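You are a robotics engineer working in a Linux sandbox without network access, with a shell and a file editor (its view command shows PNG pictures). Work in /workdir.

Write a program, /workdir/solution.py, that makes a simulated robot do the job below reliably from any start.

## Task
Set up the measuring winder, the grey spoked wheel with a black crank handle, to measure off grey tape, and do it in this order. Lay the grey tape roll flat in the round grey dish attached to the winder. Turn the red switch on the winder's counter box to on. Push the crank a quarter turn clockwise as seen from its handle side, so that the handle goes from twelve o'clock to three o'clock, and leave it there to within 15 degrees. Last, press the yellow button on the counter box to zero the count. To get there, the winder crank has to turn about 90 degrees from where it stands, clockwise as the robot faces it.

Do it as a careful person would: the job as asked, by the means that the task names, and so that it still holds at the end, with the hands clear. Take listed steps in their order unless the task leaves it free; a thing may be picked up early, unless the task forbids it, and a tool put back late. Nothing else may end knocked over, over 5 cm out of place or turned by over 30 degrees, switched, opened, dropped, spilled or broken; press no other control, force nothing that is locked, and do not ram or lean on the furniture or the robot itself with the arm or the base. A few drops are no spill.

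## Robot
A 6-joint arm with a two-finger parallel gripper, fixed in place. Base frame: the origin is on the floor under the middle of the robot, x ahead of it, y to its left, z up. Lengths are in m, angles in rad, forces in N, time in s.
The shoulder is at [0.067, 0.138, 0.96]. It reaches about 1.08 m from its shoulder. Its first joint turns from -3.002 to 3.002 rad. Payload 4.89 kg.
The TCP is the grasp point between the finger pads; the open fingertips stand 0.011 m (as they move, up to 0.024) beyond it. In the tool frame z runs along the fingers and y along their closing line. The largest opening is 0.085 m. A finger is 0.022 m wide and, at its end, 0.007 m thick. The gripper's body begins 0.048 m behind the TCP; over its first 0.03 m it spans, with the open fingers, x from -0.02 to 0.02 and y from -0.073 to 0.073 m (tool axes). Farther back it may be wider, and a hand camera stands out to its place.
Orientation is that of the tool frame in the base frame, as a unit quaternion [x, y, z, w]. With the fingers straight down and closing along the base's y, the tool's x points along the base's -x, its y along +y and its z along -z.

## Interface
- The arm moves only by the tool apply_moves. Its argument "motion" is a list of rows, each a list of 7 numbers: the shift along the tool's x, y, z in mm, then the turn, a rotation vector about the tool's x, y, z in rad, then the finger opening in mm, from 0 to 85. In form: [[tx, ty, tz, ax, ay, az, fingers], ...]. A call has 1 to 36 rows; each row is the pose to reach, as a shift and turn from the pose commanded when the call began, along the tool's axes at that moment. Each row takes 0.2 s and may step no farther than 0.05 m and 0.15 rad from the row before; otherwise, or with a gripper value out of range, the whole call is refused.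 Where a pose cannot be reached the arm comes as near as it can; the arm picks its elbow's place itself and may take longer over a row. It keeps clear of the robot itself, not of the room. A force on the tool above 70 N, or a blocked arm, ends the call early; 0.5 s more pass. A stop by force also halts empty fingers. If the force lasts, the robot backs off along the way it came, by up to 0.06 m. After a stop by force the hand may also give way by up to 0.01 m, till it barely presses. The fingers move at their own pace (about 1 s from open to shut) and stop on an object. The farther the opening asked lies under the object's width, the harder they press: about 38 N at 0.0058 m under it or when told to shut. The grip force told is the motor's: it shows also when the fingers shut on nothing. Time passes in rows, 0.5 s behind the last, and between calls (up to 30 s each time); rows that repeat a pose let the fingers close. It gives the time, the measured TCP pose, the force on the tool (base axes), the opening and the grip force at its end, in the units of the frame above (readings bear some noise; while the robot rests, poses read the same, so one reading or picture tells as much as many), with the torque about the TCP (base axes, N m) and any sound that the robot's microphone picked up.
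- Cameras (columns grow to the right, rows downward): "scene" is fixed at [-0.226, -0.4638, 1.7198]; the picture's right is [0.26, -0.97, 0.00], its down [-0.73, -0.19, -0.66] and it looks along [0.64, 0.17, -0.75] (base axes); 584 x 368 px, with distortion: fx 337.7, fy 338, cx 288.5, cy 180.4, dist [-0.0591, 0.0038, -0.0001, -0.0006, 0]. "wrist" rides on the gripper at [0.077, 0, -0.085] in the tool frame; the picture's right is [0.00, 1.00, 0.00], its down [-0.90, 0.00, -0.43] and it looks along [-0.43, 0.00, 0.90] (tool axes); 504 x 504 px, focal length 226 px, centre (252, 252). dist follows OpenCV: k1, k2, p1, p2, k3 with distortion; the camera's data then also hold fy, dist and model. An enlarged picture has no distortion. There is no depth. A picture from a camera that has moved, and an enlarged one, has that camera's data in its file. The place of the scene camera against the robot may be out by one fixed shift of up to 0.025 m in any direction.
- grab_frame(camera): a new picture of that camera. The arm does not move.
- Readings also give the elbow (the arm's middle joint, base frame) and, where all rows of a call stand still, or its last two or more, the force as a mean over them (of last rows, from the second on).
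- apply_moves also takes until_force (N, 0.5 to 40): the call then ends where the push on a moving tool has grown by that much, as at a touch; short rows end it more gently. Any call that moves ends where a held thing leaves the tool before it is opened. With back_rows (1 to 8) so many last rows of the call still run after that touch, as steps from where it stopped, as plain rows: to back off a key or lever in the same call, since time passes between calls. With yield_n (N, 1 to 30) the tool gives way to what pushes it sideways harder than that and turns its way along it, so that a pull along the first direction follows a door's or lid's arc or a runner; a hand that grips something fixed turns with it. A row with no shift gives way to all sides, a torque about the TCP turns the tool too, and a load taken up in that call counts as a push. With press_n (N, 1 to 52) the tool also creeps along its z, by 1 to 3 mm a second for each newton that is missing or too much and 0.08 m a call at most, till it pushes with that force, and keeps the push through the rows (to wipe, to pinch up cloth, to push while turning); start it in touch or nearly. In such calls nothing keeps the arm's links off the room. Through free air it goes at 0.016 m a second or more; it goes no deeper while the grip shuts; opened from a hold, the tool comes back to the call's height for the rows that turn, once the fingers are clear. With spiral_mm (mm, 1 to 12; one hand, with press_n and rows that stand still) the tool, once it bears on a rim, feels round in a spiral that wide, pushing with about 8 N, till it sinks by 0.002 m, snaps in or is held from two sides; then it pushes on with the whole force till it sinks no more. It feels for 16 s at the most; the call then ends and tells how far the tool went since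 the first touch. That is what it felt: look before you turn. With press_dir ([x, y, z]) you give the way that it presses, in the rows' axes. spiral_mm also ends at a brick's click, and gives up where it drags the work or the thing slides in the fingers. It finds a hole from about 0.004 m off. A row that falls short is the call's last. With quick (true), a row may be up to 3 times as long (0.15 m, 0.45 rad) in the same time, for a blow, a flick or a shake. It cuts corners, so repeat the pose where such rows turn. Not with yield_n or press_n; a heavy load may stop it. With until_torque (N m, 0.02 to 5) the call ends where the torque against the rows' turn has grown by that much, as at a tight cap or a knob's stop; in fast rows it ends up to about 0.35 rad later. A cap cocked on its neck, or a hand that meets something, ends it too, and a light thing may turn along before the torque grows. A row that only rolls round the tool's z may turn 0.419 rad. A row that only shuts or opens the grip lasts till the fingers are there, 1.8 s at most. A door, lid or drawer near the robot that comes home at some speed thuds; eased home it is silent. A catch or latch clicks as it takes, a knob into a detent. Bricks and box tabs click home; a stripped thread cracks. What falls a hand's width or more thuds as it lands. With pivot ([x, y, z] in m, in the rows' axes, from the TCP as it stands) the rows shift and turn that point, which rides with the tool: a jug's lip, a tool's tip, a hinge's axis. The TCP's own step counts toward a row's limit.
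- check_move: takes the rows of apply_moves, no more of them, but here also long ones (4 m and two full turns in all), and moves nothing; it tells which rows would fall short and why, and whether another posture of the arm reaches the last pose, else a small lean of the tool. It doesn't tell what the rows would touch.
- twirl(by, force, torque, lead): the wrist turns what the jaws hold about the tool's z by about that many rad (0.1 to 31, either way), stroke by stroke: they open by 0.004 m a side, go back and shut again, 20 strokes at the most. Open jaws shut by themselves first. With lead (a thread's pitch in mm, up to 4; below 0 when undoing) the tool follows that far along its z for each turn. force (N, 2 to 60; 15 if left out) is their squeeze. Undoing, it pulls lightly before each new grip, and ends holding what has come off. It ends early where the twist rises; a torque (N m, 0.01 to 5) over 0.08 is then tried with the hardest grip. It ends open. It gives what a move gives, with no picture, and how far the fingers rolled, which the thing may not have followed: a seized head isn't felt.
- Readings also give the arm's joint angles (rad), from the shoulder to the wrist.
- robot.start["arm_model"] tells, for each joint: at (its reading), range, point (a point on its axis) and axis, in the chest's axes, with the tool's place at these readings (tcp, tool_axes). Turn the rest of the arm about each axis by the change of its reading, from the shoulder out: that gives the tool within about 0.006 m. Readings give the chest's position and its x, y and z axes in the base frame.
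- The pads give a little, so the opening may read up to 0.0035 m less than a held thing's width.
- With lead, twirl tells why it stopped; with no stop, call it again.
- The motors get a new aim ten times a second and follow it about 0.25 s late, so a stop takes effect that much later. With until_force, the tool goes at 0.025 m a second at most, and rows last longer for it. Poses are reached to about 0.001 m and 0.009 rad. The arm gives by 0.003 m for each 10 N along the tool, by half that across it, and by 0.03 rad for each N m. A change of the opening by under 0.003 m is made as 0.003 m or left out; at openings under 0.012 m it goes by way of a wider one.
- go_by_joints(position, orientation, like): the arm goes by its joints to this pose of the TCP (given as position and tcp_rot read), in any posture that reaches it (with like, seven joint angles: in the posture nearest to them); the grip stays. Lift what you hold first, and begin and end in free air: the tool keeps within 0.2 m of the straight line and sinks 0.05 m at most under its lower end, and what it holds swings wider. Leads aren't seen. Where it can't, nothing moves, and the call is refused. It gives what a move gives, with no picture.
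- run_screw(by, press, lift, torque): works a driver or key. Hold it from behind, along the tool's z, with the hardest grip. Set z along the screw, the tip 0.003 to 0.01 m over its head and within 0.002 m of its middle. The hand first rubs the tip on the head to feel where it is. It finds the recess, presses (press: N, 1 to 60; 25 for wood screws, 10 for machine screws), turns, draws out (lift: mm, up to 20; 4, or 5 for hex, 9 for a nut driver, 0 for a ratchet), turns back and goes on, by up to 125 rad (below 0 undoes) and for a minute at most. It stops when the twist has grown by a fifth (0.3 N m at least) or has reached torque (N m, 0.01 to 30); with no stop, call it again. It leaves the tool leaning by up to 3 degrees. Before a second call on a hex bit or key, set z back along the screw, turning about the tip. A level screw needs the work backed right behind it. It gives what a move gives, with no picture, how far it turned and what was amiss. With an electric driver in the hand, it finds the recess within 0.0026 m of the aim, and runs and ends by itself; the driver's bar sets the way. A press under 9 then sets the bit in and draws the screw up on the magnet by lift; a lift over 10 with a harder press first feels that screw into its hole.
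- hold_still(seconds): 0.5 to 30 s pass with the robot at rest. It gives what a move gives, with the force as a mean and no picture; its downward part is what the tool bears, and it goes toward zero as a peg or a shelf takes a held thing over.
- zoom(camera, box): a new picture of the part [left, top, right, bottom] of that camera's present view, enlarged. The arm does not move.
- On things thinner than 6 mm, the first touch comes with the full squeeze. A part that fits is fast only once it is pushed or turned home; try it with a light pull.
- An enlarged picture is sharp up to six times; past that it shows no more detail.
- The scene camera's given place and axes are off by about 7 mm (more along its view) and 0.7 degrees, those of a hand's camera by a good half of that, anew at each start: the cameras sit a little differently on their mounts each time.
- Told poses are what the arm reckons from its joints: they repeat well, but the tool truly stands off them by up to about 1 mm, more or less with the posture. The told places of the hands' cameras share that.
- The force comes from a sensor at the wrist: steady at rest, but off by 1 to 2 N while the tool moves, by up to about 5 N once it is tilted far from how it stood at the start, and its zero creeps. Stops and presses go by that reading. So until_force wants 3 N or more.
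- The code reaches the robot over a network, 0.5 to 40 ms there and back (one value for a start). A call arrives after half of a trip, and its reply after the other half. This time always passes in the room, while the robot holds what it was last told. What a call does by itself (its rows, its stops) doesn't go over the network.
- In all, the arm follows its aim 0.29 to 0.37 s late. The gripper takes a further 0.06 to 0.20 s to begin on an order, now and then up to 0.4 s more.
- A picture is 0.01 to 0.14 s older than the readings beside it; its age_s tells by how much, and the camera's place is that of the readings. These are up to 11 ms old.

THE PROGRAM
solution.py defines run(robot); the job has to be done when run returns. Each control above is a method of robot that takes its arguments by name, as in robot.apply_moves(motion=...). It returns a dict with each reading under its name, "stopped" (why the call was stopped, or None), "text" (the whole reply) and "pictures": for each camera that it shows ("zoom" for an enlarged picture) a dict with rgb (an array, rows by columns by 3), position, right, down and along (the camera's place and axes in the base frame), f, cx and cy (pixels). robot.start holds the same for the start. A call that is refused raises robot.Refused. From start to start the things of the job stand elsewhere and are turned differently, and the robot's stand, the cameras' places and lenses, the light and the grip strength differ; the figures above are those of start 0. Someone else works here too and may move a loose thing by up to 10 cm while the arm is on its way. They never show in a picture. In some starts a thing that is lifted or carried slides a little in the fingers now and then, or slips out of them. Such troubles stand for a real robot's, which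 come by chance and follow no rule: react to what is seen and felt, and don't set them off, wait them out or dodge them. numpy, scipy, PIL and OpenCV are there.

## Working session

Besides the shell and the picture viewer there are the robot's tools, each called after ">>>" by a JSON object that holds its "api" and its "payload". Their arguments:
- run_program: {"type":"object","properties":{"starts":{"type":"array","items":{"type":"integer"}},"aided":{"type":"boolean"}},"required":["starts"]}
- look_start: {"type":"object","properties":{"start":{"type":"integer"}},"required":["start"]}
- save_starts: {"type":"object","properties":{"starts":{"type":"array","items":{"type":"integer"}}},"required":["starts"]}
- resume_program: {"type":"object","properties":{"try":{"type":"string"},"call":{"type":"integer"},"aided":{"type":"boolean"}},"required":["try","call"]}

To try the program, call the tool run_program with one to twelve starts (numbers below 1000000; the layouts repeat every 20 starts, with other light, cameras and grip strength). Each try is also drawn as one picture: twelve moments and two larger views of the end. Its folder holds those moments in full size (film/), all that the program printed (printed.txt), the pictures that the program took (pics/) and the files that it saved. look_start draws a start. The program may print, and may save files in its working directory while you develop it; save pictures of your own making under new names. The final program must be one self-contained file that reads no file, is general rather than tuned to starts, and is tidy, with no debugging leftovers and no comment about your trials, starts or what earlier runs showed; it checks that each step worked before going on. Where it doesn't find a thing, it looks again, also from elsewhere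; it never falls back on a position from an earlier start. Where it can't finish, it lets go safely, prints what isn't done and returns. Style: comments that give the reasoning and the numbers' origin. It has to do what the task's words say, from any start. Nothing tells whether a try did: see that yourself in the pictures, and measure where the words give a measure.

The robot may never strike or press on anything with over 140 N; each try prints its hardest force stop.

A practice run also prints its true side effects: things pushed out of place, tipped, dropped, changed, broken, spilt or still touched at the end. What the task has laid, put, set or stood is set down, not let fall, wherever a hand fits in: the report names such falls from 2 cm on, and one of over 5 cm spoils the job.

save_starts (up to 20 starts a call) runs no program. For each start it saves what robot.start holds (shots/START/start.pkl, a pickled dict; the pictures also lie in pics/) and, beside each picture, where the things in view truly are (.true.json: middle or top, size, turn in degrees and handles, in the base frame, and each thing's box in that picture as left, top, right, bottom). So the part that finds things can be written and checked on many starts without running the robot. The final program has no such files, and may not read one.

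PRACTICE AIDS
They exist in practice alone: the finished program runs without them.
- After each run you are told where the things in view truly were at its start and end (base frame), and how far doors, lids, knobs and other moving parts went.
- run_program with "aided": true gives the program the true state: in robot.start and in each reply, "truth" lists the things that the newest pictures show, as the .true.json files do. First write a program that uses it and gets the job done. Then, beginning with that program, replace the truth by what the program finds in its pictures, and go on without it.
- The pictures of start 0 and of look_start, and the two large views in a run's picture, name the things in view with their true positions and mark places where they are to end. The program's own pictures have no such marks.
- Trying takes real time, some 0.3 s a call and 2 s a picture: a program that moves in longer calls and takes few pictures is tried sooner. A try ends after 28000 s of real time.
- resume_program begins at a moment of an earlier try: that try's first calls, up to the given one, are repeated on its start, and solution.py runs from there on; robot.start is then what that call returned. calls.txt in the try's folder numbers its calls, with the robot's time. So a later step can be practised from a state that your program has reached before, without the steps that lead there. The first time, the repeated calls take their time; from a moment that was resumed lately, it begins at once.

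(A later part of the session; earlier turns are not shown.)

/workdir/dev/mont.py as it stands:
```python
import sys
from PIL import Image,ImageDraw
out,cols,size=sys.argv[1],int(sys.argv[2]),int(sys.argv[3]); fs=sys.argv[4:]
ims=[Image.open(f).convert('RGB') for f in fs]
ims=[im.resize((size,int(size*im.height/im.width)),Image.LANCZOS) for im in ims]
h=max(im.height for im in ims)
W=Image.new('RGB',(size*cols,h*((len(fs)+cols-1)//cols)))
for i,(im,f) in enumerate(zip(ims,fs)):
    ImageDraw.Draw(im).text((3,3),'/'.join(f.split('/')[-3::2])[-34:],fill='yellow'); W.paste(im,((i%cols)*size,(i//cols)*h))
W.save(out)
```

```bash
cd /workdir && cat dev/main.py
```

```text
"""Set up the measuring winder: roll into the dish, switch on, crank a quarter turn, zero the count.

Everything is found with the wrist camera. The dish, the red switch and the yellow button give the
winder's place; close looks at the counter box from several sides then refine that place together
with the error of the camera's mount. Each step is checked in a new picture before the next begins.

Winder frame: the origin is on the bench under the wheel's hub, x runs along the axle away from the
handle, y to the left as seen from the handle side, z up. A positive turn about x is clockwise from
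the handle side. Lengths are in m, forces in N, angles in degrees.
"""
from functools import cached_property

import cv2
import numpy as np
from scipy.optimize import least_squares
from scipy.spatial.transform import Rotation

X, Y, Z = np.eye(3)

# The winder's own dimensions in its frame, measured in pictures rectified onto each part.
HUB = np.array([0.0, 0.0, 0.220])
CRANK_RADIUS = 0.070
HANDLE_RADIUS = 0.011
HANDLE_END_X, HANDLE_ROOT_X = -0.100, -0.032
DISH = np.array([0.060, -0.265, 0.005])             # middle of its floor
DISH_RADIUS, DISH_RIM_Z = 0.113, 0.018              # outside; the wall is 0.004 thick
SWITCH = np.array([-0.029, 0.205, 0.050])           # on its axis, where the blade meets the disc
BLADE_HEIGHT, BLADE_THICKNESS = 0.0185, 0.010
POINTER_RADIUS = 0.008                              # middle of the white stripe on the blade
SWITCH_OFF, SWITCH_ON = -35.0, 35.0                 # the stripe's angle from upright at the two stops
POINTER_ERROR = 7.0                                 # twice what slanting views misread that angle by
BUTTON = np.array([-0.031, 0.310, 0.030])           # middle of its face
BUTTON_HEIGHT, BUTTON_TRAVEL = 0.008, 0.004
DISPLAY = np.array([-0.022, 0.280, 0.052])
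DISPLAY_HALF = (0.032, 0.009)
PANEL = (SWITCH + BUTTON) / 2
ROLL_INNER, ROLL_OUTER, ROLL_HEIGHT = 0.033, 0.0495, 0.048

# The gripper, from the robot's description.
OPEN = 0.085
TIP_REACH = 0.024                                   # nearly shut fingertips stand this far beyond the TCP
TIP_CORNER = np.array([-0.011, 0.0, TIP_REACH])     # the tip's edge that leads when the tool slants down
WALL_OPENING = 0.050                                # 0.016 of play on either side of the roll's wall
BLADE_OPENING = 0.030                               # 0.010 of play on either side of the switch's blade

# The hand travels along an aisle 0.1 before the crank handle's end, high over the things on the bench.
AISLE_X, TRAVEL_Z = -0.20, 0.30


class Setback(Exception):
    """A step did not go as planned; the message says what was seen or felt."""


def turn(axis, degrees):
    return Rotation.from_rotvec(np.radians(degrees) * np.asarray(axis)).as_matrix()


def slant(pitch, yaw=0.0, roll=0.0):
    """Tool axes with the fingers along x, dipped by pitch. Without roll the camera is on the lower
    or robot's side, which keeps the last joint in the middle of its range."""
    return turn(Z, yaw) @ turn(Y, 90.0 + pitch) @ turn(Z, roll)


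def clock(angle):
    """Unit vector across the winder's x, turned clockwise from upright."""
    return turn(X, angle) @ Z


def clock_angle(offset):
    return float(np.degrees(np.arctan2(-offset[1], offset[2])))


def arc(start, end):
    """Angles from after `start` to `end`, in rows of at most 3 degrees."""
    return np.linspace(start, end, int(abs(end - start) / 3) + 2)[1:]


class Frame:
    """An upright frame placed in the base frame by x, y, z and yaw."""

    def __init__(self, pose):
        self.pose = np.array(pose, float)
        self.origin, self.axes = self.pose[:3], turn(Z, self.pose[3])

    def to_base(self, points):
        return np.asarray(points) @ self.axes.T + self.origin

    def from_base(self, points):
        return (np.asarray(points) - self.origin) @ self.axes


BASE = Frame([0, 0, 0, 0])


# ---------------------------------------------------------------------------------------- pictures

class View:
    """A wrist picture seen from a frame, with the camera's told pose corrected by the mount error
    (a shift and a rotation vector in the camera's own axes)."""

    def __init__(self, picture, frame, mount):
        told = np.column_stack([picture["right"], picture["down"], picture["along"]])
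        self.picture = picture
        self.eye = frame.from_base(picture["position"] + told @ mount[:3])
        self.axes = frame.axes.T @ told @ Rotation.from_rotvec(mount[3:]).as_matrix()
        self.f = picture["f"]
        self.centre = np.array([picture["cx"], picture["cy"]]) - 0.5     # as array indices

    @cached_property
    def rgb(self):
        return self.picture["rgb"].astype(np.float32)

    def project(self, points):
        local = (np.asarray(points) - self.eye) @ self.axes
        return self.centre + self.f * local[..., :2] / np.maximum(local[..., 2:], 1e-4)

    def hit(self, pixels, axis, level):
        """Where the pixels' rays meet the plane on which coordinate `axis` equals `level`."""
        flat = (np.asarray(pixels) - self.centre) / self.f
        rays = np.concatenate([flat, np.ones_like(flat[..., :1])], axis=-1) @ self.axes.T
        return self.eye + rays * ((level - self.eye[axis]) / rays[..., axis])[..., None]

    def rectify(self, middle, across, down, half, cell):
        """The picture laid onto a plane in true scale (black where unseen), and each cell's place."""
        u, v = (cell * np.arange(-round(h / cell), round(h / cell) + 1) for h in np.broadcast_to(half, 2))
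        places = middle + u[None, :, None] * across + v[:, None, None] * down
        pixels = np.clip(self.project(places), -9, 9999).astype(np.float32)
        return cv2.remap(self.rgb, pixels, None, cv2.INTER_LINEAR), places


def colour_mask(rgb, name):
    """Colour classes by red/green and blue/green, which exposure leaves alone. The bounds leave room
    for a cast of 15 % about the bench (0.6, 0.8), grey (1, 1), switch (3.7, 0.8), button (1.2, 0.25)."""
    (r_low, r_high), (b_low, b_high), darkest = {
        "green": ((0.0, 0.76), (0.5, 1.0), 25),
        "grey": ((0.80, 1.20), (0.84, 1.25), 60),
        "red": ((2.1, 999), (0.5, 1.6), 50),
        "yellow": ((0.98, 1.45), (0.0, 0.50), 70),
    }[name]
    r, g, b = np.moveaxis(rgb + 1.0, -1, 0)
    return (r > r_low * g) & (r < r_high * g) & (b > b_low * g) & (b < b_high * g) & (np.maximum(r, g) > darkest)


def blobs(mask, least):
    """The pixels (column, row) of each connected patch of at least that area, largest first."""
    _, labels, stats, _ = cv2.connectedComponentsWithStats(mask.astype(np.uint8))
    areas = stats[:, cv2.CC_STAT_AREA]
    return [np.argwhere(labels == i)[:, ::-1] for i in np.argsort(-areas) if i > 0 and areas[i] >= least]


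def ring_mean(image, inner, outer, cell):
    """At each cell of a rectified image, the mean over the ring between two radii."""
    n = int(outer / cell)
    radius = cell * np.hypot(*np.mgrid[-n:n + 1, -n:n + 1])
    kernel = ((radius >= inner) & (radius <= outer)).astype(np.float32)
    return cv2.filter2D(image.astype(np.float32), -1, kernel / kernel.sum(), borderType=cv2.BORDER_CONSTANT)


def peak(score, places):
    """The best score and its place, averaged over the cells next to it that score nearly as well."""
    best = places[np.unravel_index(np.argmax(score), score.shape)]
    top = (score >= score.max() - 0.02) & (np.linalg.norm(places - best, axis=-1) < 0.01)
    return float(score.max()), places[top].mean(axis=0)


def find_dish(view):
    """The dish as a grey disc ringed by green bench, tried at all heights that a bench may have."""
    cell, found = 0.005, []
    for height in np.arange(0.62, 1.0, 0.025):
        rgb, places = view.rectify(view.hit(view.centre, 2, height), X, Y, 0.7, cell)
        grey = ring_mean(colour_mask(rgb, "grey"), 0, DISH_RADIUS, cell)
        green = ring_mean(colour_mask(rgb, "green"), DISH_RADIUS + cell, DISH_RADIUS + 0.025, cell)
        found.append(peak(grey * green, places))
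    score, place = max(found, key=lambda item: item[0])
    return place if score > 0.4 else None            # its bracket and the wheel may hide half the ring


def fit_winder(sightings, guess):
    """The winder's frame and the camera's mount error that explain the sightings best, and the worst
    misfit in standard errors. A sighting is (picture, point of the winder, pixel, standard error in m)."""
    def misfits(values):
        frame, mount, rows = Frame(values[:4]), values[4:], []
        for picture, point, pixel, error in sightings:
            view = View(picture, frame, mount)
            rows.append((view.project(point) - pixel) * np.linalg.norm(point - view.eye) / view.f / error)
        # The mount is described as off by some 4 mm and 0.4 degrees.
        return np.concatenate(rows + [mount[:3] / 0.004, mount[3:] / 0.007])

    fit = least_squares(misfits, np.r_[guess.pose, np.zeros(6)], x_scale=np.r_[1, 1, 1, 100, np.ones(6)])
    return Frame(fit.x[:4]), fit.x[4:], float(np.abs(fit.fun[:-6]).max())


def find_winder(view):
    """A first frame from one distant picture: the dish, a red and a yellow spot have to stand to each
    other as they do on the winder. Gives None where no such three are seen."""
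    dish = find_dish(view)
    if dish is None:
        return None
    dish_middle = np.array([DISH[0], DISH[1], DISH_RIM_Z / 2])
    switch_middle = SWITCH - X * BLADE_HEIGHT / 3
    span = switch_middle - dish_middle
    reds, yellows = ([b.mean(axis=0) for b in blobs(colour_mask(view.rgb, name), 3) if len(b) < 400]
                     for name in ("red", "yellow"))
    found = []
    for red in reds:
        seen = view.hit(red, 2, dish[2] + span[2]) - dish
        if abs(np.linalg.norm(seen) / np.linalg.norm(span) - 1) > 0.2:
            continue
        yaw = np.degrees(np.arctan2(seen[1], seen[0]) - np.arctan2(span[1], span[0]))
        guess = Frame([*(dish - turn(Z, yaw) @ dish_middle), yaw])
        for yellow in yellows:
            if np.linalg.norm(view.hit(yellow, 2, guess.origin[2] + BUTTON[2]) - guess.to_base(BUTTON)) < 0.1:
                frame, _, misfit = fit_winder([(view.picture, dish_middle, view.project(dish), 0.005),
                                               (view.picture, switch_middle, red, 0.005),
                                               (view.picture, BUTTON, yellow, 0.005)], guess)
                found.append((misfit, frame))
    misfit, frame = min(found, key=lambda item: item[0], default=(np.inf, None))
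    return frame if misfit < 2.5 else None


def find_spot(view, name, point, size):
    """The pixels of the patch of that colour and about that size which lies nearest to a point."""
    scale = view.f / np.linalg.norm(point - view.eye)
    area = (size * scale) ** 2
    patches = [b for b in blobs(colour_mask(view.rgb, name), 0.3 * area) if len(b) < 3 * area]
    offsets = [np.linalg.norm(b.mean(axis=0) - view.project(point)) / scale for b in patches]
    return patches[int(np.argmin(offsets))] if patches and min(offsets) < 0.04 else None


def find_pointer(view):
    """The white stripe on the red switch: its middle pixel and its angle from upright, or None."""
    knob = find_spot(view, "red", SWITCH - X * BLADE_HEIGHT / 2, 0.026)
    if knob is None:
        return None
    rgb = view.rgb
    outline = cv2.fillConvexPoly(np.zeros(rgb.shape[:2], np.uint8), cv2.convexHull(knob.astype(np.int32)), 1)
    # The stripe's blue is about as bright as the knob's red; the knob's own blue is a quarter of that.
    stripes = blobs((outline > 0) & (rgb[..., 2] > 0.8 * np.median(rgb[knob[:, 1], knob[:, 0], 0])), 20)
    if not stripes:
        return None
    spread, axes = np.linalg.eigh(np.cov(view.hit(stripes[0], 0, SWITCH[0] - BLADE_HEIGHT)[:, 1:].T))
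    if spread[1] < 4 * spread[0]:                    # it is over four times as long as wide
        return None
    angle = clock_angle([0, *axes[:, 1] * np.sign(axes[1, 1])])
    # Where it reads as off, the switch's stop is the surer figure.
    return stripes[0].mean(axis=0), SWITCH_OFF if abs(angle - SWITCH_OFF) < POINTER_ERROR else angle


def read_display(view):
    """Whether the counter's display is lit, and whether it shows 0.00."""
    cell = 0.0002
    rgb, _ = view.rectify(DISPLAY, -Y, -Z, DISPLAY_HALF, cell)
    red = cv2.GaussianBlur(rgb[..., 0], (0, 0), 1)
    dark, bright = np.percentile(red, [10, 95])
    if bright - dark < 80:
        return False, False
    # Of all digits only a nought encloses a hole that is more than half as tall as itself.
    ink = red > dark + 0.7 * (bright - dark)
    glyphs = blobs(ink, 200)
    height = max((np.ptp(b[:, 1]) for b in glyphs), default=np.inf)
    holes = [b for b in blobs(~ink, 50)[1:] if 0.5 * height < np.ptp(b[:, 1]) < height]
    return True, len(holes) >= 3


def find_handle(view):
    """The crank's angle from twelve o'clock, from the black handle's two ends, or None."""
    cell, shade = 0.001, 0
    for x, weight in ((HANDLE_ROOT_X, 0.3), (HANDLE_END_X, 0.7)):
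        rgb, places = view.rectify(HUB + x * X, Y, Z, CRANK_RADIUS + 0.04, cell)
        light = rgb.mean(axis=2)
        shade = shade - weight * np.log(np.where(light > 0, light, 128) + 5)
    score = (ring_mean(shade, 0, HANDLE_RADIUS, cell)
             - ring_mean(shade, HANDLE_RADIUS + cell, HANDLE_RADIUS + 0.005, cell))
    on_circle = np.abs(np.linalg.norm((places - HUB)[..., 1:], axis=-1) - CRANK_RADIUS) < 0.008
    contrast, place = peak(np.where(on_circle, score, -9), places)
    if contrast < 0.4:                               # log ratio; black against the wheel gives about 1
        return None
    return clock_angle(place - HUB)


def match_roll(view, middle, axes, reach, cell, margin):
    """For each place in the plane through `middle` along the first two axes, how much it looks like
    the middle of the roll's top face (0 to 1), and those places.

    That face is an evenly grey ring; `margin` inside and outside of it the colour differs, be it
    bench, shaded wall or cream core. So the roll is found in the grey dish as well as on the bench."""
    border = int(np.ceil((ROLL_OUTER + margin) / cell))
    rgb, places = view.rectify(middle, axes[:, 0], axes[:, 1], reach + border * cell, cell)
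    tone = np.log(cv2.GaussianBlur(rgb, (0, 0), 0.7) + 10)
    size, count = len(tone) - 2 * border, 24

    def ring(radius):
        for angle in np.arange(count) * 2 * np.pi / count:
            row, column = (border + int(round(radius / cell * t)) for t in (np.sin(angle), np.cos(angle)))
            yield tone[row:row + size, column:column + size]

    def unlike(radius, step):
        return sum(np.minimum(np.abs(t - top).max(axis=2) / step, 1) ** 2 for t in ring(radius)) / count

    top = np.median(list(ring((ROLL_INNER + ROLL_OUTER) / 2)), axis=0)
    even = 1 - (unlike(ROLL_INNER + margin, 0.2) + unlike(ROLL_OUTER - margin, 0.2)) / 2
    edged = (unlike(ROLL_INNER - margin, 0.12) + unlike(ROLL_OUTER + margin, 0.12)) / 2
< truncated lines 304-422 >
...  self.rebase()
        if self.position[0] > AISLE_X + 0.005:
            self.move(self.position - 0.03 * self.axes[:, 2], step=0.02)
            self.move([min(self.position[0], AISLE_X), *self.position[1:]])
        self.move([*self.position[:2], max(self.position[2], TRAVEL_Z)])

    def travel(self, y, axes):
        """Go along the aisle with open fingers."""
        self.opening = OPEN
        self.move([AISLE_X, y, TRAVEL_Z], axes)


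# ------------------------------------------------------------------------------------------- steps

def first_bearing(scene):
    """The fixed camera is aimed at the work, so the search begins where its axis comes down to the
    height of an ordinary bench."""
    spot = scene["position"] + scene["along"] * (0.8 - scene["position"][2]) / scene["along"][2]
    return float(np.clip(np.degrees(np.arctan2(spot[1], spot[0])), -70, 70))


def survey(arm):
    """Look over the bench from above, bearing by bearing, till the winder is seen."""
    height = 1.34                                    # 0.2 over the wheel on an ordinary bench
    start = first_bearing(arm.robot.start["pictures"]["scene"])
    arm.frame = BASE
    arm.move([*arm.position[:2], max(height, arm.position[2])])
    for offset, pitch in ((0, 75), (-25, 75), (25, 75), (0, 90), (-50, 75), (50, 75), (-80, 80), (80, 80)):
        # Swing round the robot in short chords, and never towards the mast at its back.
        bearing = np.clip(start + offset, -100, 100)
        now = np.degrees(np.arctan2(arm.position[1], arm.position[0]))
        for between in np.linspace(now, bearing, int(abs(bearing - now) / 45) + 2)[1:]:
            arm.move(turn(Z, between) @ [0.5, 0, height], slant(pitch, between))
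        frame = find_winder(arm.look())
        if frame is not None:
            return frame
    raise Setback("the winder was not seen")


def measure_winder(arm, _):
    """Find the winder, then fix its frame and the camera's mount to about a millimetre. A mount error
    turns with the hand and the panel does not, so looks at different tool angles tell them apart."""
    arm.frame = survey(arm)
    arm.move([AISLE_X, PANEL[1], arm.position[2]], slant(70))
    arm.travel(PANEL[1], slant(70))
    sightings = []
    for distance, pitch, yaw, roll in ((0.26, 65, 0, 0), (0.19, 72, 0, 0), (0.19, 58, 0, 40), (0.19, 58, -22, 0),
                                       (0.19, 45, 0, 0), (0.19, 58, 22, 0), (0.19, 58, 0, -40)):
        arm.point_camera(PANEL, distance, slant(pitch, yaw, roll))
        view = arm.look_closely()
        pointer, button = find_pointer(view), find_spot(view, "yellow", BUTTON, 0.016)
        if pointer is None or button is None:
            if not sightings and distance < 0.2 and pitch < 70:
                break                                # do not go nearer to what is not confirmed
            continue
        pixel, angle = pointer
        pair = [(view.picture, SWITCH - BLADE_HEIGHT * X + POINTER_RADIUS * clock(angle), pixel, 0.0003),
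                (view.picture, BUTTON + BUTTON_HEIGHT / 2 * X, button.mean(axis=0), 0.0003)]
        frame, mount, misfit = fit_winder(sightings + pair, arm.frame)
        if misfit < 4:
            sightings, arm.frame, arm.mount = sightings + pair, frame, mount
    if len(sightings) < 10:
        raise Setback("the switch and the button were not seen well enough")


def search_roll(arm):
    """Look for the roll in front of the dish, then to both sides and farther back."""
    for y, pitch in ((DISH[1], 95), (DISH[1] - 0.2, 90), (0.0, 95), (DISH[1], 70), (0.25, 90)):
        arm.travel(y, slant(pitch))
        view = arm.look()
        place = find_roll(view, view.hit(view.centre, 2, 0.0), 0.45)
        if place is not None:
            return place
    raise Setback("the tape roll was not seen")


def wall_hold(place):
    """The TCP that has the roll's wall between the pads. The roll is wider than the jaws, and on its
    near wall the hand stays on the robot's side of it, away from the wheel and the bench's machines.
    The tips go 0.027 down the wall, which leaves them above a reel or the dish's rim beside it."""
    return place + [-(ROLL_INNER + ROLL_OUTER) / 2, 0.0, ROLL_HEIGHT - 0.027 + TIP_REACH]


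def holds_roll(arm):
    """The wall is 0.017 thick, and up to 0.03 between upright pads while the roll leans."""
    return arm.opening == 0 and 0.010 < arm.width < 0.034


def pick_roll(arm):
    """Grip the roll by its wall. Someone may move it meanwhile, so it is followed down to the last
    centimetres, and the hand only goes on where two looks in a row agree."""
    place = search_roll(arm)
    # The camera juts out 0.1 to one side: let that be the side with the more room.
    axes = slant(90, 90 if place[1] > DISH[1] - 0.1 else -90)
    arm.move([min(wall_hold(place)[0], AISLE_X), place[1], TRAVEL_Z], axes)
    heights = [0.12, 0.06]                           # at 0.06 the tips are still 0.03 over the roll
    for _ in range(8):
        hover = wall_hold(place) + heights[0] * Z
        arm.move([hover[0], hover[1], max(arm.position[2] - 0.1, hover[2])], axes)
        arm.move(hover, axes)
        seen = find_roll(arm.look(), place, 0.15)
        if seen is None:
            raise Setback("the tape roll is no longer where it was seen")
        if np.linalg.norm((seen - place)[:2]) < 0.012:
            heights.pop(0)
        place = seen
        if not heights:
            break
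    else:
        raise Setback("the tape roll's place did not settle")
    arm.grip(WALL_OPENING)
    arm.move(wall_hold(place) + 0.05 * Z, axes)
    if arm.feel(wall_hold(place), force=6, step=0.004):
        raise Setback("the fingers met something on their way round the roll's wall")
    arm.grip(0.0)
    if not holds_roll(arm):
        raise Setback(f"the fingers shut to {arm.width:.3f} m, which is not the roll's wall")
    return place


def carry_roll(arm, place):
    """Carry the roll low, its underside 0.02 over the dish's rim, and come at the dish from the front
    so as to pass the wheel. From before the wheel, first draw back into the aisle."""
    corners = [place[:2], (place[0], DISH[1]), DISH[:2]]
    if place[1] > DISH[1] + 0.08 and place[0] > AISLE_X + ROLL_OUTER:
        corners[1:2] = [(AISLE_X + ROLL_OUTER, y) for y in (place[1], DISH[1])]
    for x, y in corners:
        arm.move(wall_hold(np.array([x, y, DISH_RIM_Z + 0.02])), step=0.015)
        if not holds_roll(arm):
            raise Setback("the tape roll slipped out of the fingers")


def set_down(arm):
    """Lower what is held till it bears, open, and lift the fingers out of it. The roll may have slid in
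    the grip, so the way down is felt, at most till the fingertips are about to touch."""
    if holds_roll(arm):
        arm.feel([*arm.position[:2], DISH[2] + TIP_REACH + 0.002], force=5, step=0.002)
    arm.grip(max(arm.opening, WALL_OPENING))
    arm.move([*arm.position[:2], max(arm.position[2], 0.16)], step=0.02)


def lay_roll(arm, _):
    try:
        carry_roll(arm, pick_roll(arm))
    finally:
        set_down(arm)
    arm.grip(OPEN)
    place = find_roll(arm.look(), DISH, 0.12)
    # With its ring facing up and this near the middle, it cannot be resting on the rim.
    if place is None or np.linalg.norm((place - DISH)[:2]) > DISH_RADIUS - ROLL_OUTER - 0.02:
        raise Setback("the tape roll is not seen lying flat in the dish")


def read_panel(arm):
    """The switch's angle, whether the display is lit, and whether it shows zero."""
    arm.opening = OPEN
    for pitch, yaw in ((48, 0), (58, -15), (58, 15)):
        arm.point_camera(PANEL, 0.19, slant(pitch, yaw))
        view = arm.look_closely()
        pointer = find_pointer(view)
        if pointer is not None:
            return (pointer[1], *read_display(view))
    raise Setback("the switch's pointer was not seen")


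def switch_pose(angle, back=0.0):
    """The tool on the switch's blade. The switch is only 0.05 over the bench, so the tool slants down
    by 50 degrees within the blade's plane, with the pads' leading corner 0.003 off the disc."""
    axes = turn(X, angle) @ slant(50)
    return SWITCH - 0.003 * X - axes @ (TIP_CORNER + back * Z), axes


def turn_blade(arm, start, end):
    """Grip the switch's blade, turn the hand about the switch's own axis, and let go."""
    arm.opening = BLADE_OPENING
    arm.settle(*switch_pose(start, back=0.04))
    try:
        if arm.feel(switch_pose(start)[0], force=7, step=0.004):
            raise Setback("the fingers met something on their way round the switch")
        arm.grip(0.0)
        if abs(arm.width - BLADE_THICKNESS) > 0.005:
            raise Setback(f"the fingers shut to {arm.width:.3f} m, which is not the switch's blade")
        arm.follow([switch_pose(angle) for angle in arc(start, end)])
    finally:
        arm.grip(BLADE_OPENING)
        arm.rebase()
        arm.move(arm.position - 0.04 * arm.axes[:, 2], step=0.01)


def switch_on(arm, retries):
    arm.travel(PANEL[1], slant(60))
    angle, lit, _ = read_panel(arm)
    if not lit or angle < SWITCH_ON - POINTER_ERROR:
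        # Aim a little past the stop to take up the give of arm and pads; more if that was not enough.
        turn_blade(arm, angle, SWITCH_ON + 1.5 + 2.5 * retries)
        angle, lit, _ = read_panel(arm)
    if not lit or angle < SWITCH_ON - POINTER_ERROR:
        raise Setback(f"the switch stands at {angle:.0f} degrees and the display is {'lit' if lit else 'dark'}")


def read_crank(arm, expected):
    """The crank's angle. Seen end on, the handle is a black disc before the pale wheel, so the camera
    goes onto the handle's line, and again if the handle turns out to be elsewhere."""
    arm.opening = OPEN
    for distance in (0.18, 0.22, 0.20, 0.18):
        arm.point_camera(HUB + HANDLE_END_X * X + CRANK_RADIUS * clock(expected), distance, slant(25), raised=0)
        angle = find_handle(arm.look())
        if angle is not None:
            if abs(angle - expected) < 8:
                return angle
            expected = angle
    raise Setback("the crank's handle was not seen")


def crank_pose(angle, x=-0.085):
    """The tool along the axle with a finger before and behind the handle on its circle. At the default
    depth the pads lie along the handle's outer half and the palm stays 0.03 off its end."""
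    return HUB + x * X + CRANK_RADIUS * clock(angle), turn(X, angle) @ slant(0)


def push_crank(arm, start, goal):
    """One finger pushes the handle round; the other goes ahead of it and would catch an overrun."""
    way = np.sign(goal - start)
    arm.opening = 2 * HANDLE_RADIUS + 0.012
    # Level and drawn back, the wrist is near a joint's limit, so the tool levels out only close in.
    position, axes = crank_pose(start, x=-0.145)
    arm.move(position, turn(Y, 10) @ axes)
    arm.settle(*crank_pose(start, x=-0.130))
    aim = start
    try:
        if arm.feel(crank_pose(start)[0], force=7, step=0.004):
            raise Setback("the fingers met something on their way round the crank's handle")
        for _ in range(8):
            # The handle trails the measured TCP by the play between the pads. The arm gives under
            # the crank's brake, so what is still missing is added to the command till it is there.
            play = np.degrees((arm.width / 2 - HANDLE_RADIUS) / CRANK_RADIUS)
            missing = goal - (clock_angle(arm.position - HUB) - way * play)
            if way * missing < 1.0:
                break
            angles, aim = arc(aim, aim + missing), aim + missing
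            # Leading the goal by 30 degrees would take some 60 N.
            if way * (aim - goal) > 30 or arm.follow([crank_pose(angle) for angle in angles]):
                raise Setback("the crank resists more than a hand crank should")
    finally:
        # Ease off till the finger is free before opening, then draw straight off the handle.
        rest = clock_angle(arm.position - HUB) - (0 if aim == start else 3 * way)
        arm.follow(arm.line(*crank_pose(rest, x=arm.position[0]), step=0.004))
        arm.grip(0.070)
        position, axes = crank_pose(rest, x=-0.145)
        arm.move(position, turn(Y, 10) @ axes, step=0.01)


def turn_crank(arm, retries):
    goal, enough = 90.0, 6.0                         # well inside the 15 degrees allowed
    arm.travel(0.0, slant(40))
    angle = read_crank(arm, goal if retries else 0.0)
    if abs(angle - goal) > enough:
        push_crank(arm, angle, goal)
        angle = read_crank(arm, goal)
    if abs(angle - goal) > enough:
        raise Setback(f"the crank stands {angle:.0f} degrees from twelve o'clock")


def zero_count(arm, _):
    """Press the button along its axis with the shut fingertips, the tool slanting down so that hand
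    and camera clear the bench."""
    axes = slant(50)
    touch = BUTTON - axes @ TIP_CORNER
    arm.travel(PANEL[1], slant(60))
    arm.grip(0.0)
    arm.move(touch - 0.03 * X + 0.02 * Z, axes)
    arm.settle(touch - 0.008 * X, axes)
    # Against the arm's give each 0.003 step adds some 8 N. The button is home when it is well in and
    # a step no longer moves it; 50 N is more than any button takes.
    unloaded = np.array(arm.reading["force"])
    for depth in np.arange(BUTTON_TRAVEL + 0.001, 0.025, 0.003):
        before = arm.position[0]
        stopped = arm.follow(arm.line(touch + depth * X, step=0.002))
        home = arm.position[0] - before < 0.0005 and arm.position[0] - touch[0] > BUTTON_TRAVEL / 2
        if stopped or home or np.linalg.norm(arm.reading["force"] - unloaded) > 50:
            break
    arm.move(touch - 0.03 * X, step=0.01)
    arm.move(touch - 0.05 * X + 0.06 * Z)
    _, lit, zero = read_panel(arm)
    if not (lit and zero):
        raise Setback("the display does not show zero")


def attempt(arm, step, tries):
    """Run a step, afresh after a setback, and draw clear of the winder each time. True if it worked."""
    done = False
    for retries in range(tries):
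        try:
            step(arm, retries)
            done = True
        except (Setback, arm.robot.Refused) as setback:
            print(f"Setback: {setback}.")
        try:
            arm.withdraw()
        except (Setback, arm.robot.Refused) as setback:
            print(f"Setback while withdrawing: {setback}.")
        if done:
            break
    return done


def run(robot):
    arm = Arm(robot)
    steps = [("find the winder", measure_winder, 3),
             ("lay the tape roll in the dish", lay_roll, 8),
             ("turn the switch on", switch_on, 3),
             ("push the crank a quarter turn", turn_crank, 4),
             ("zero the count", zero_count, 3)]
    # The order is part of the job, so nothing is done after a step that failed.
    for index, (_, step, tries) in enumerate(steps):
        if not attempt(arm, step, tries):
            print("Not done: " + ", ".join(name for name, _, _ in steps[index:]) + ".")
            return
    print("The winder is set up.")
```

```bash
cd /workdir && cat dev/debug.py && cat dev/scen.py && ls runs && cat runs/011_start4/log.txt | cut -c1-220 | head -80; ls runs/011_start4/pics
```

```text
# ======== development logging ========
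import json as _json
_LOG=[]
def _log(*a): _LOG.append(' '.join(' '.join(str(x) for x in a).replace('array','').split())[:190])
class _Spy:
    def __init__(s,r): s._r=r; s.start=r.start; s.Refused=r.Refused; s.J=[]; s.n=0; s.fmax=0
    def __getattr__(s,name):
        f=getattr(s._r,name)
        def g(**k):
            r=f(**k); s.n+=1
            if 'joint angles' in r:
                s.J.append(r['joint angles']); A=_ARM[0]; s.fmax=max(s.fmax,np.linalg.norm(r['force']))
                ex={k:v for k,v in r.items() if k not in ('text','t','position','tcp_rot','force','moment','width','grip_force','joint angles','elbow',"joints allow a turn about the tool's z of",'chest position','chest axes','truth','pictures','mean force') and v}
                _log(s.n,name[:5],r['t'],(1000*A.frame.from_base(r['position'])).round(1),'F',(A.frame.axes.T@r['force']).round(1),'M',(A.frame.axes.T@r['moment']).round(2),'w',r['width'],r['grip_force'],ex or '')
            return r
        return g
_ARM=[None]
_init=Arm.__init__
def _i(self,r): _ARM[0]=self; _init(self,r)
Arm.__init__=_i
def _wrap(name,fmt):
    f=globals()[name]
    def g(*a,**k):
        r=f(*a,**k); _log('  >>',name,fmt(r)); return r
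    globals()[name]=g
_wrap('find_roll',lambda r:None if r is None else (r.round(4),_ARM[0].frame.to_base(r).round(4)))
_wrap('find_handle',lambda r:r); _wrap('read_display',lambda r:r); _wrap('find_pointer',lambda r:r and round(r[1],1))
_wrap('find_winder',lambda r:r and r.pose.round(4)); _wrap('fit_winder',lambda r:(r[0].pose.round(4),r[1].round(4),round(r[2],2)))
_POSES=[]
_fo=Arm.follow
def _f(self,poses,**k):
    _POSES.extend([[*self.frame.to_base(p),*Rotation.from_matrix(self.frame.axes@a).as_quat(),self.opening,self.robot.n] for p,a in poses]); return _fo(self,poses,**k)
Arm.follow=_f
_run=run
def run(robot):
    np.set_printoptions(suppress=True,linewidth=200)
    s=_Spy(robot)
    try: _run(s)
    finally:
        J=np.array(s.J); A=_ARM[0]
        _log('joints',J.min(0).round(2),J.max(0).round(2))
        print('frame',A.frame.pose.round(4),'mount',(1000*A.mount).round(1),'fmax',round(s.fmax,1))
        open('log.txt','w').write('\n'.join(_LOG)+'\n'); _json.dump({'pose':A.frame.pose.tolist(),'mount':A.mount.tolist(),'poses':np.array(_POSES).tolist()},open('fit.json','w'))

# ---- scenario: leave the roll on the dish's rim at several places, then recover
def _run(robot):
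    arm=Arm(robot); attempt(arm,measure_winder,3)
    for r,a in ((0.113,180),(0.085,200),(0.135,170),(0.10,265),(0.125,240),(0.075,150)):
        arm.withdraw(); place=pick_roll(arm); carry_roll(arm,place)
        tgt=DISH+r*turn(Z,a)@X; tgt[2]=DISH_RIM_Z+0.02
        arm.move(wall_hold(tgt),step=0.015); arm.grip(WALL_OPENING); arm.move(arm.position+0.1*Z); arm.withdraw(); arm.travel(DISH[1],slant(95)); 
        robot.hold_still(seconds=1); t=robot.grab_frame(camera='wrist')['truth']
        for q in t:
            if q['name']=='tape roll' and abs(arm.frame.from_base(q['centre'])[1]+0.2)<0.4: print('SCEN',r,a,arm.frame.from_base(q['centre']).round(3),q['tilt']); _log('SCEN',arm.frame.from_base(q['centre']).round(3),q['tilt'])
        print(attempt(arm,lay_roll,3))
002_start14
003_start14
004_start14
005_start4
006_start14
010_start14
010_start4
011_start4
1 apply 1.4 [ 504.7 -242.7 1339.9] F [0.3 0.4 0.2] M [-0.05 0.04 0. ] w 0.0853 0.0
2 apply 2.8 [ 476.6 -154.8 1339.5] F [-0.2 0.1 0.3] M [-0.03 -0.03 0. ] w 0.0853 0.0
3 hold_ 3.8 [ 476.4 -154.9 1339.8] F [-0.2 0.2 0.2] M [-0.03 -0.03 0. ] w 0.0853 0.1
>> fit_winder (([0.7554, 0.0132, 0.8016, 0.048 ]), ([-0. , 0. , 0. , 0.0001, 0.0002, 0.0002]), 0.21)
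>> find_winder [0.7554 0.0132 0.8016 0.048 ]
5 apply 7.5 [-199.8 257.8 539.4] F [-0.2 0.3 -0.3] M [-0.02 -0.05 -0.01] w 0.0853 0.0
6 apply 9.5 [-199.6 256.9 300.5] F [0. 0.6 1.1] M [-0.07 0.05 -0.03] w 0.0853 0.0
7 apply 11.1 [-86.3 258.8 200. ] F [-0.8 0.7 1. ] M [-0.1 -0.04 -0.05] w 0.0853 0.0
8 hold_ 12.1 [-86.4 258.8 199.8] F [-0.7 0.8 1.1] M [-0.11 -0.01 -0.06] w 0.0853 0.0
>> find_pointer -35.0
>> fit_winder (([ 0.7506, 0.0161, 0.7996, -0.1828]), ([-0., -0., -0., 0., 0., -0.]), 0.0)
10 apply 13.4 [-30. 258.5 145.3] F [-0.3 0.5 1.7] M [-0.05 0.05 -0.01] w 0.0853 0.1
11 hold_ 14.4 [-30.1 258.4 145.2] F [0.1 0.4 1.2] M [-0.06 0.06 -0.02] w 0.0853 0.0
>> find_pointer -35.0
>> fit_winder (([ 0.7486, 0.0161, 0.8011, -0.1149]), ([ 0.0002, 0.0007, -0.0025, 0.004 , -0.001 , 0.0001]), 0.22)
13 apply 16.4 [-60. 236.1 137.2] F [0.5 0.8 1.1] M [-0.09 0.14 -0.05] w 0.0853 0.0
14 hold_ 17.4 [-60. 236. 136.9] F [0.3 0.9 1.1] M [-0.1 0.12 -0.07] w 0.0853 0.1
>> find_pointer -35.0
>> fit_winder (([ 0.7489, 0.0198, 0.8006, -0.1179]), ([ 0.0037, 0.0006, -0.0017, 0.0044, -0.0001, 0.0008]), 0.38)
16 apply 18.9 [-54.5 264.1 140.8] F [0.3 1. 0.9] M [-0.11 0.1 -0.08] w 0.0853 0.1
17 hold_ 19.9 [-54.5 263.8 140.9] F [0.3 0.7 0.8] M [-0.08 0.09 -0.07] w 0.0853 0.1
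>> find_pointer -35.0
>> fit_winder (([ 0.7491, 0.0196, 0.8001, -0.131 ]), ([ 0.0034, 0.0006, -0.001 , 0.0052, -0.0001, 0.0017]), 0.41)
19 apply 21.3 [-76.6 253.9 132.5] F [0.2 1.7 1.2] M [-0.19 0.16 -0.18] w 0.0853 0.0
20 hold_ 22.3 [-77.1 254.2 133. ] F [-0. 1.6 1.2] M [-0.17 0.11 -0.17] w 0.0853 0.0
>> find_pointer -35.0
>> fit_winder (([ 0.7495, 0.0192, 0.7995, -0.1424]), ([ 0.0035, 0.0007, -0.0003, 0.0062, -0.0017, 0.0018]), 0.71)
22 apply 23.8 [-53.4 245.1 142.5] F [-0.4 0.9 0.6] M [-0.12 -0. -0.09] w 0.0853 0.0
23 hold_ 24.8 [-53.5 245.1 142.3] F [-0.3 0.8 0.5] M [-0.09 -0. -0.07] w 0.0853 0.1
>> find_pointer -35.0
>> fit_winder (([ 0.7493, 0.0196, 0.7997, -0.1129]), ([ 0.0034, 0.0003, -0.0007, 0.0054, -0.0001, 0.0016]), 1.12)
25 apply 26.2 [-60.2 276.2 137.6] F [-0.5 0.5 0.8] M [-0.06 0.01 -0.04] w 0.0853 0.0
26 hold_ 27.2 [-60.1 276.5 138.4] F [-0.2 0.9 1.1] M [-0.09 0.05 -0.06] w 0.0853 0.0
>> find_pointer -35.0
>> fit_winder (([ 0.7493, 0.0196, 0.7998, -0.125 ]), ([ 0.0035, 0.0005, -0.0007, 0.0055, -0.0006, 0.0017]), 1.13)
28 apply 28.3 [-76. 276.1 163. ] F [-0.5 0.7 0.5] M [-0.09 -0.02 -0.05] w 0.0853 0.0
29 apply 29.7 [-200.4 276. 162.7] F [-0.6 1.5 0.8] M [-0.17 -0.01 -0.13] w 0.0853 0.0
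30 apply 31.1 [-200.5 275.6 300.9] F [-0.6 0.1 1.2] M [-0.02 0.01 -0.02] w 0.0853 0.0
31 apply 31.9 [-200.3 275.7 300.5] F [-0.6 0.1 1. ] M [-0.01 -0. -0.03] w 0.0853 0.1
32 apply 35.7 [-198.1 -264.9 301.8] F [0.6 0. 0.6] M [0.01 0.08 0. ] w 0.0853 0.0
33 hold_ 36.7 [-197.9 -264.5 301.5] F [0.3 0.6 0.5] M [-0.07 0.03 0. ] w 0.0853 0.1
>> find_roll (([-0.3367, -0.4458, -0. ]), ([ 0.4116, -0.4255, 0.7998]))
35 apply 40.9 [-377.8 -445.9 300.8] F [0.3 0.6 0. ] M [-0.07 0.05 -0.01] w 0.0853 0.1
36 apply 42.0 [-377.6 -445.9 200.6] F [0.5 0.5 0.5] M [-0.07 0.06 0. ] w 0.0853 0.1
37 apply 43.0 [-378.4 -446.4 164.6] F [-0.4 0.1 0.3] M [ 0.01 -0.07 0. ] w 0.0853 0.0
38 hold_ 44.0 [-378.4 -446.2 164.7] F [-0.5 0.2 0.2] M [ 0. -0.08 0. ] w 0.0853 0.0
>> find_roll (([-0.3368, -0.4454, -0. ]), ([ 0.4116, -0.4251, 0.7998]))
40 apply 45.3 [-378.2 -444.8 105.3] F [-0.3 -0. 0.3] M [ 0.01 -0.05 0.01] w 0.0853 0.1
41 apply 46.1 [-377.4 -445.9 104.9] F [-0.2 0.2 0.4] M [-0.02 -0.04 -0.01] w 0.0853 0.0
42 hold_ 47.1 [-377.4 -445.7 105.1] F [-0.3 0.2 0.4] M [-0.02 -0.05 0. ] w 0.0853 0.1
>> find_roll (([-0.3368, -0.4455, -0. ]), ([ 0.4115, -0.4252, 0.7998]))
44 apply 48.7 [-377.4 -445.7 105.1] F [-0.2 0.2 0.6] M [ 0. -0.04 -0.01] w 0.0504 0.0
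45 apply 49.5 [-378.2 -444.4 95.3] F [ 0.2 0.2 -0.4] M [-0. 0.03 0. ] w 0.0504 0.0
46 apply 52.7 [-378.5 -446.2 44.5] F [-0.3 0.4 0.9] M [-0.04 -0.05 0. ] w 0.0504 0.0
47 apply 54.3 [-378.5 -446.2 44.5] F [-0.3 0.4 0.9] M [-0.04 -0.05 0.02] w 0.0 13.9
joints [-1.2 -0.22 0. 0.92 1.04 1.44 -0.77] [0.4 0.48 0. 2.14 3.23 1.93 0.89]
000_scene.json
000_scene.png
000_wrist.json
000_wrist.png
004_wrist.json
004_wrist.png
010_zoom.json
010_zoom.png
014_zoom.json
014_zoom.png
017_zoom.json
017_zoom.png
021_zoom.json
021_zoom.png
024_zoom.json
024_zoom.png
028_zoom.json
028_zoom.png
031_zoom.json
031_zoom.png
040_wrist.json
040_wrist.png
046_wrist.json
046_wrist.png
051_wrist.json
051_wrist.png
```

```bash
cd /workdir && sed -n 300,426p dev/main.py
```

```text
    top = np.median(list(ring((ROLL_INNER + ROLL_OUTER) / 2)), axis=0)
    even = 1 - (unlike(ROLL_INNER + margin, 0.2) + unlike(ROLL_OUTER - margin, 0.2)) / 2
    edged = (unlike(ROLL_INNER - margin, 0.12) + unlike(ROLL_OUTER + margin, 0.12)) / 2
    return even * edged * colour_mask(np.exp(top) - 10, "grey"), places[border:-border, border:-border]


def find_roll(view, near, reach):
    """The point one roll's height under the middle of the roll's top, within `reach` of a place, or
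    None. The roll may lie on the bench, in the dish or on a reel (0.016 thick), or lean on an edge."""
    level = np.eye(3)
    lies = [(lift, level) for lift in (0.0, 0.005, 0.010, 0.016)]
    lies += [(0.001 * tilt - 0.002, turn(turn(Z, way) @ X, tilt)) for tilt in (12, 20) for way in range(0, 360, 45)]
    rough, places = match_roll(view, np.array([near[0], near[1], ROLL_HEIGHT + 0.005]), level, reach, 0.003, 0.005)
    found = []
    for _ in range(3):
        place = peak(rough, places)[1]
        rough[np.linalg.norm(places - place, axis=-1) < ROLL_OUTER] = 0
        for lift, axes in lies:
            middle = view.hit(view.project(place), 2, ROLL_HEIGHT + lift)
            score, top = peak(*match_roll(view, middle, axes, 0.010, 0.001, 0.0025))
            found.append((score - 0.03 * (axes is not level), top))      # in doubt it lies flat
        if max(score for score, _ in found) > 0.85:
            break
    score, top = max(found, key=lambda item: item[0])
    return top - ROLL_HEIGHT * Z if score > 0.68 else None


# ------------------------------------------------------------------------------------------ motion

class Arm:
    """Moves the tool and takes pictures, with all poses given in `frame`."""

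    def __init__(self, robot):
        self.robot, self.frame, self.mount = robot, BASE, np.zeros(6)
        self.reading, self.opening = robot.start, OPEN
        self.rebase()
        # The camera's pose on the tool, to aim it.
        first = self.view(robot.start["pictures"]["wrist"])
        self.camera_at, self.camera_axes = (first.eye - self.position) @ self.axes, self.axes.T @ first.axes

    @property
    def position(self):
        return self.frame.from_base(self.reading["position"])

    @property
    def axes(self):
        return self.frame.axes.T @ Rotation.from_quat(self.reading["tcp_rot"]).as_matrix()

    @property
    def width(self):
        return self.reading["width"]

    def rebase(self):
        """Take the measured pose as the commanded one. That is true in free air and after a stop;
        under load the arm gives way, and the command is carried along instead."""
        self.aim = np.array(self.reading["position"]), Rotation.from_quat(self.reading["tcp_rot"]).as_matrix()

    def follow(self, poses, **options):
        """Go through the poses, one a row. Gives the reason if the robot stopped early."""
        poses = [(self.frame.to_base(position), self.frame.axes @ axes) for position, axes in poses]
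        for first in range(0, len(poses), 36):
            part, (start, start_axes) = poses[first:first + 36], self.aim
            rows = [[*(1000 * (position - start) @ start_axes).tolist(),
                     *Rotation.from_matrix(start_axes.T @ axes).as_rotvec().tolist(), 1000 * self.opening]
                    for position, axes in part]
            self.reading, self.aim = self.robot.apply_moves(motion=rows, **options), part[-1]
            if self.reading["stopped"]:
                self.rebase()
                return self.reading["stopped"]
        return None

    def line(self, position, axes=None, step=0.035):
        """Rows from the commanded pose straight to another, within the row limits of 0.05 m, 0.15 rad."""
        start, start_axes = self.frame.from_base(self.aim[0]), self.frame.axes.T @ self.aim[1]
        shift = np.asarray(position) - start
        twist = np.zeros(3) if axes is None else Rotation.from_matrix(start_axes.T @ axes).as_rotvec()
        count = int(max(np.linalg.norm(shift) / step, np.linalg.norm(twist) / 0.12)) + 1
        return [(start + shift * t, start_axes @ Rotation.from_rotvec(twist * t).as_matrix())
                for t in np.arange(1, count + 1) / count]

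    def move(self, position, axes=None, step=0.035):
        """A move through free air, which has to arrive."""
        stopped = self.follow(self.line(position, axes, step))
        self.rebase()
        if stopped or np.linalg.norm(self.position - position) > 0.01:
            raise Setback(f"the hand did not arrive ({stopped or 'out of reach'})")

    def settle(self, position, axes):
        """Move, then take out the 1 to 2 mm that a long move gathers from the rounded tool axes."""
        self.move(position, axes)
        self.move(position, axes)

    def feel(self, position, force, step):
        """Go straight towards a position till the push has grown by `force`; true if it did."""
        return self.follow(self.line(position, step=step), until_force=force) is not None

    def grip(self, opening):
        self.opening = opening
        self.follow([(self.frame.from_base(self.aim[0]), self.frame.axes.T @ self.aim[1])])

    def point_camera(self, target, distance, axes, raised=12.0):
        """Put the target `raised` degrees above the picture's middle, clear of the fingers."""
        sight = axes @ self.camera_axes @ turn(X, raised) @ Z
        self.move(target - distance * sight - axes @ (self.camera_at + self.camera_axes @ self.mount[:3]), axes)

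    def view(self, picture):
        return View(picture, self.frame, self.mount)

    def look(self):
        self.reading = self.robot.hold_still(seconds=0.5)         # pictures are older than their poses
        return self.view(self.robot.grab_frame(camera="wrist")["pictures"]["wrist"])

    def look_closely(self):
        """An enlarged picture round the spot where point_camera puts its target by default."""
        self.reading = self.robot.hold_still(seconds=0.5)
        return self.view(self.robot.zoom(camera="wrist", box=[147, 99, 357, 309])["pictures"]["zoom"])

    def withdraw(self):
        """Leave the winder: back along the fingers, level out into the aisle, and up."""
        if self.frame is BASE:                       # not found yet, so the hand is still high up
            return
        self.rebase()
        if self.position[0] > AISLE_X + 0.005:
            self.move(self.position - 0.03 * self.axes[:, 2], step=0.02)
            self.move([min(self.position[0], AISLE_X), *self.position[1:]])
        self.move([*self.position[:2], max(self.position[2], TRAVEL_Z)])
```

```bash
cd /workdir && ls runs/011_start4 runs/011_start4/film; python3 dev/mont.py /tmp/m.png 3 420 runs/011_start4/pics/040_wrist.png runs/011_start4/pics/046_wrist.png runs/011_start4/pics/051_wrist.png; cat runs/011_start4/printed.txt | tail -20
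```

```text
runs/011_start4:
calls.txt
film
film.png
fit.json
log.txt
pics
printed.txt
solution.py

runs/011_start4/film:
00_0s.png
01_8s.png
02_13s.png
03_19s.png
04_25s.png
05_31s.png
06_31s.png
07_37s.png
08_42s.png
09_47s.png
10_53s.png
11_54s.png
frame [ 0.7493  0.0196  0.7998 -0.125 ] mount [ 3.5  0.5 -0.7  5.5 -0.6  1.7] fmax 2.1
Traceback (most recent call last):
  File "solution.py", line 779, in run
    try: _run(s)
         ~~~~^^^
  File "solution.py", line 790, in _run
    arm.withdraw(); place=pick_roll(arm); carry_roll(arm,place)
                          ~~~~~~~~~^^^^^
  File "solution.py", line 537, in pick_roll
    raise Setback(f"the fingers shut to {arm.width:.3f} m, which is not the roll's wall")
<run_path>.Setback: the fingers shut to 0.000 m, which is not the roll's wall
```

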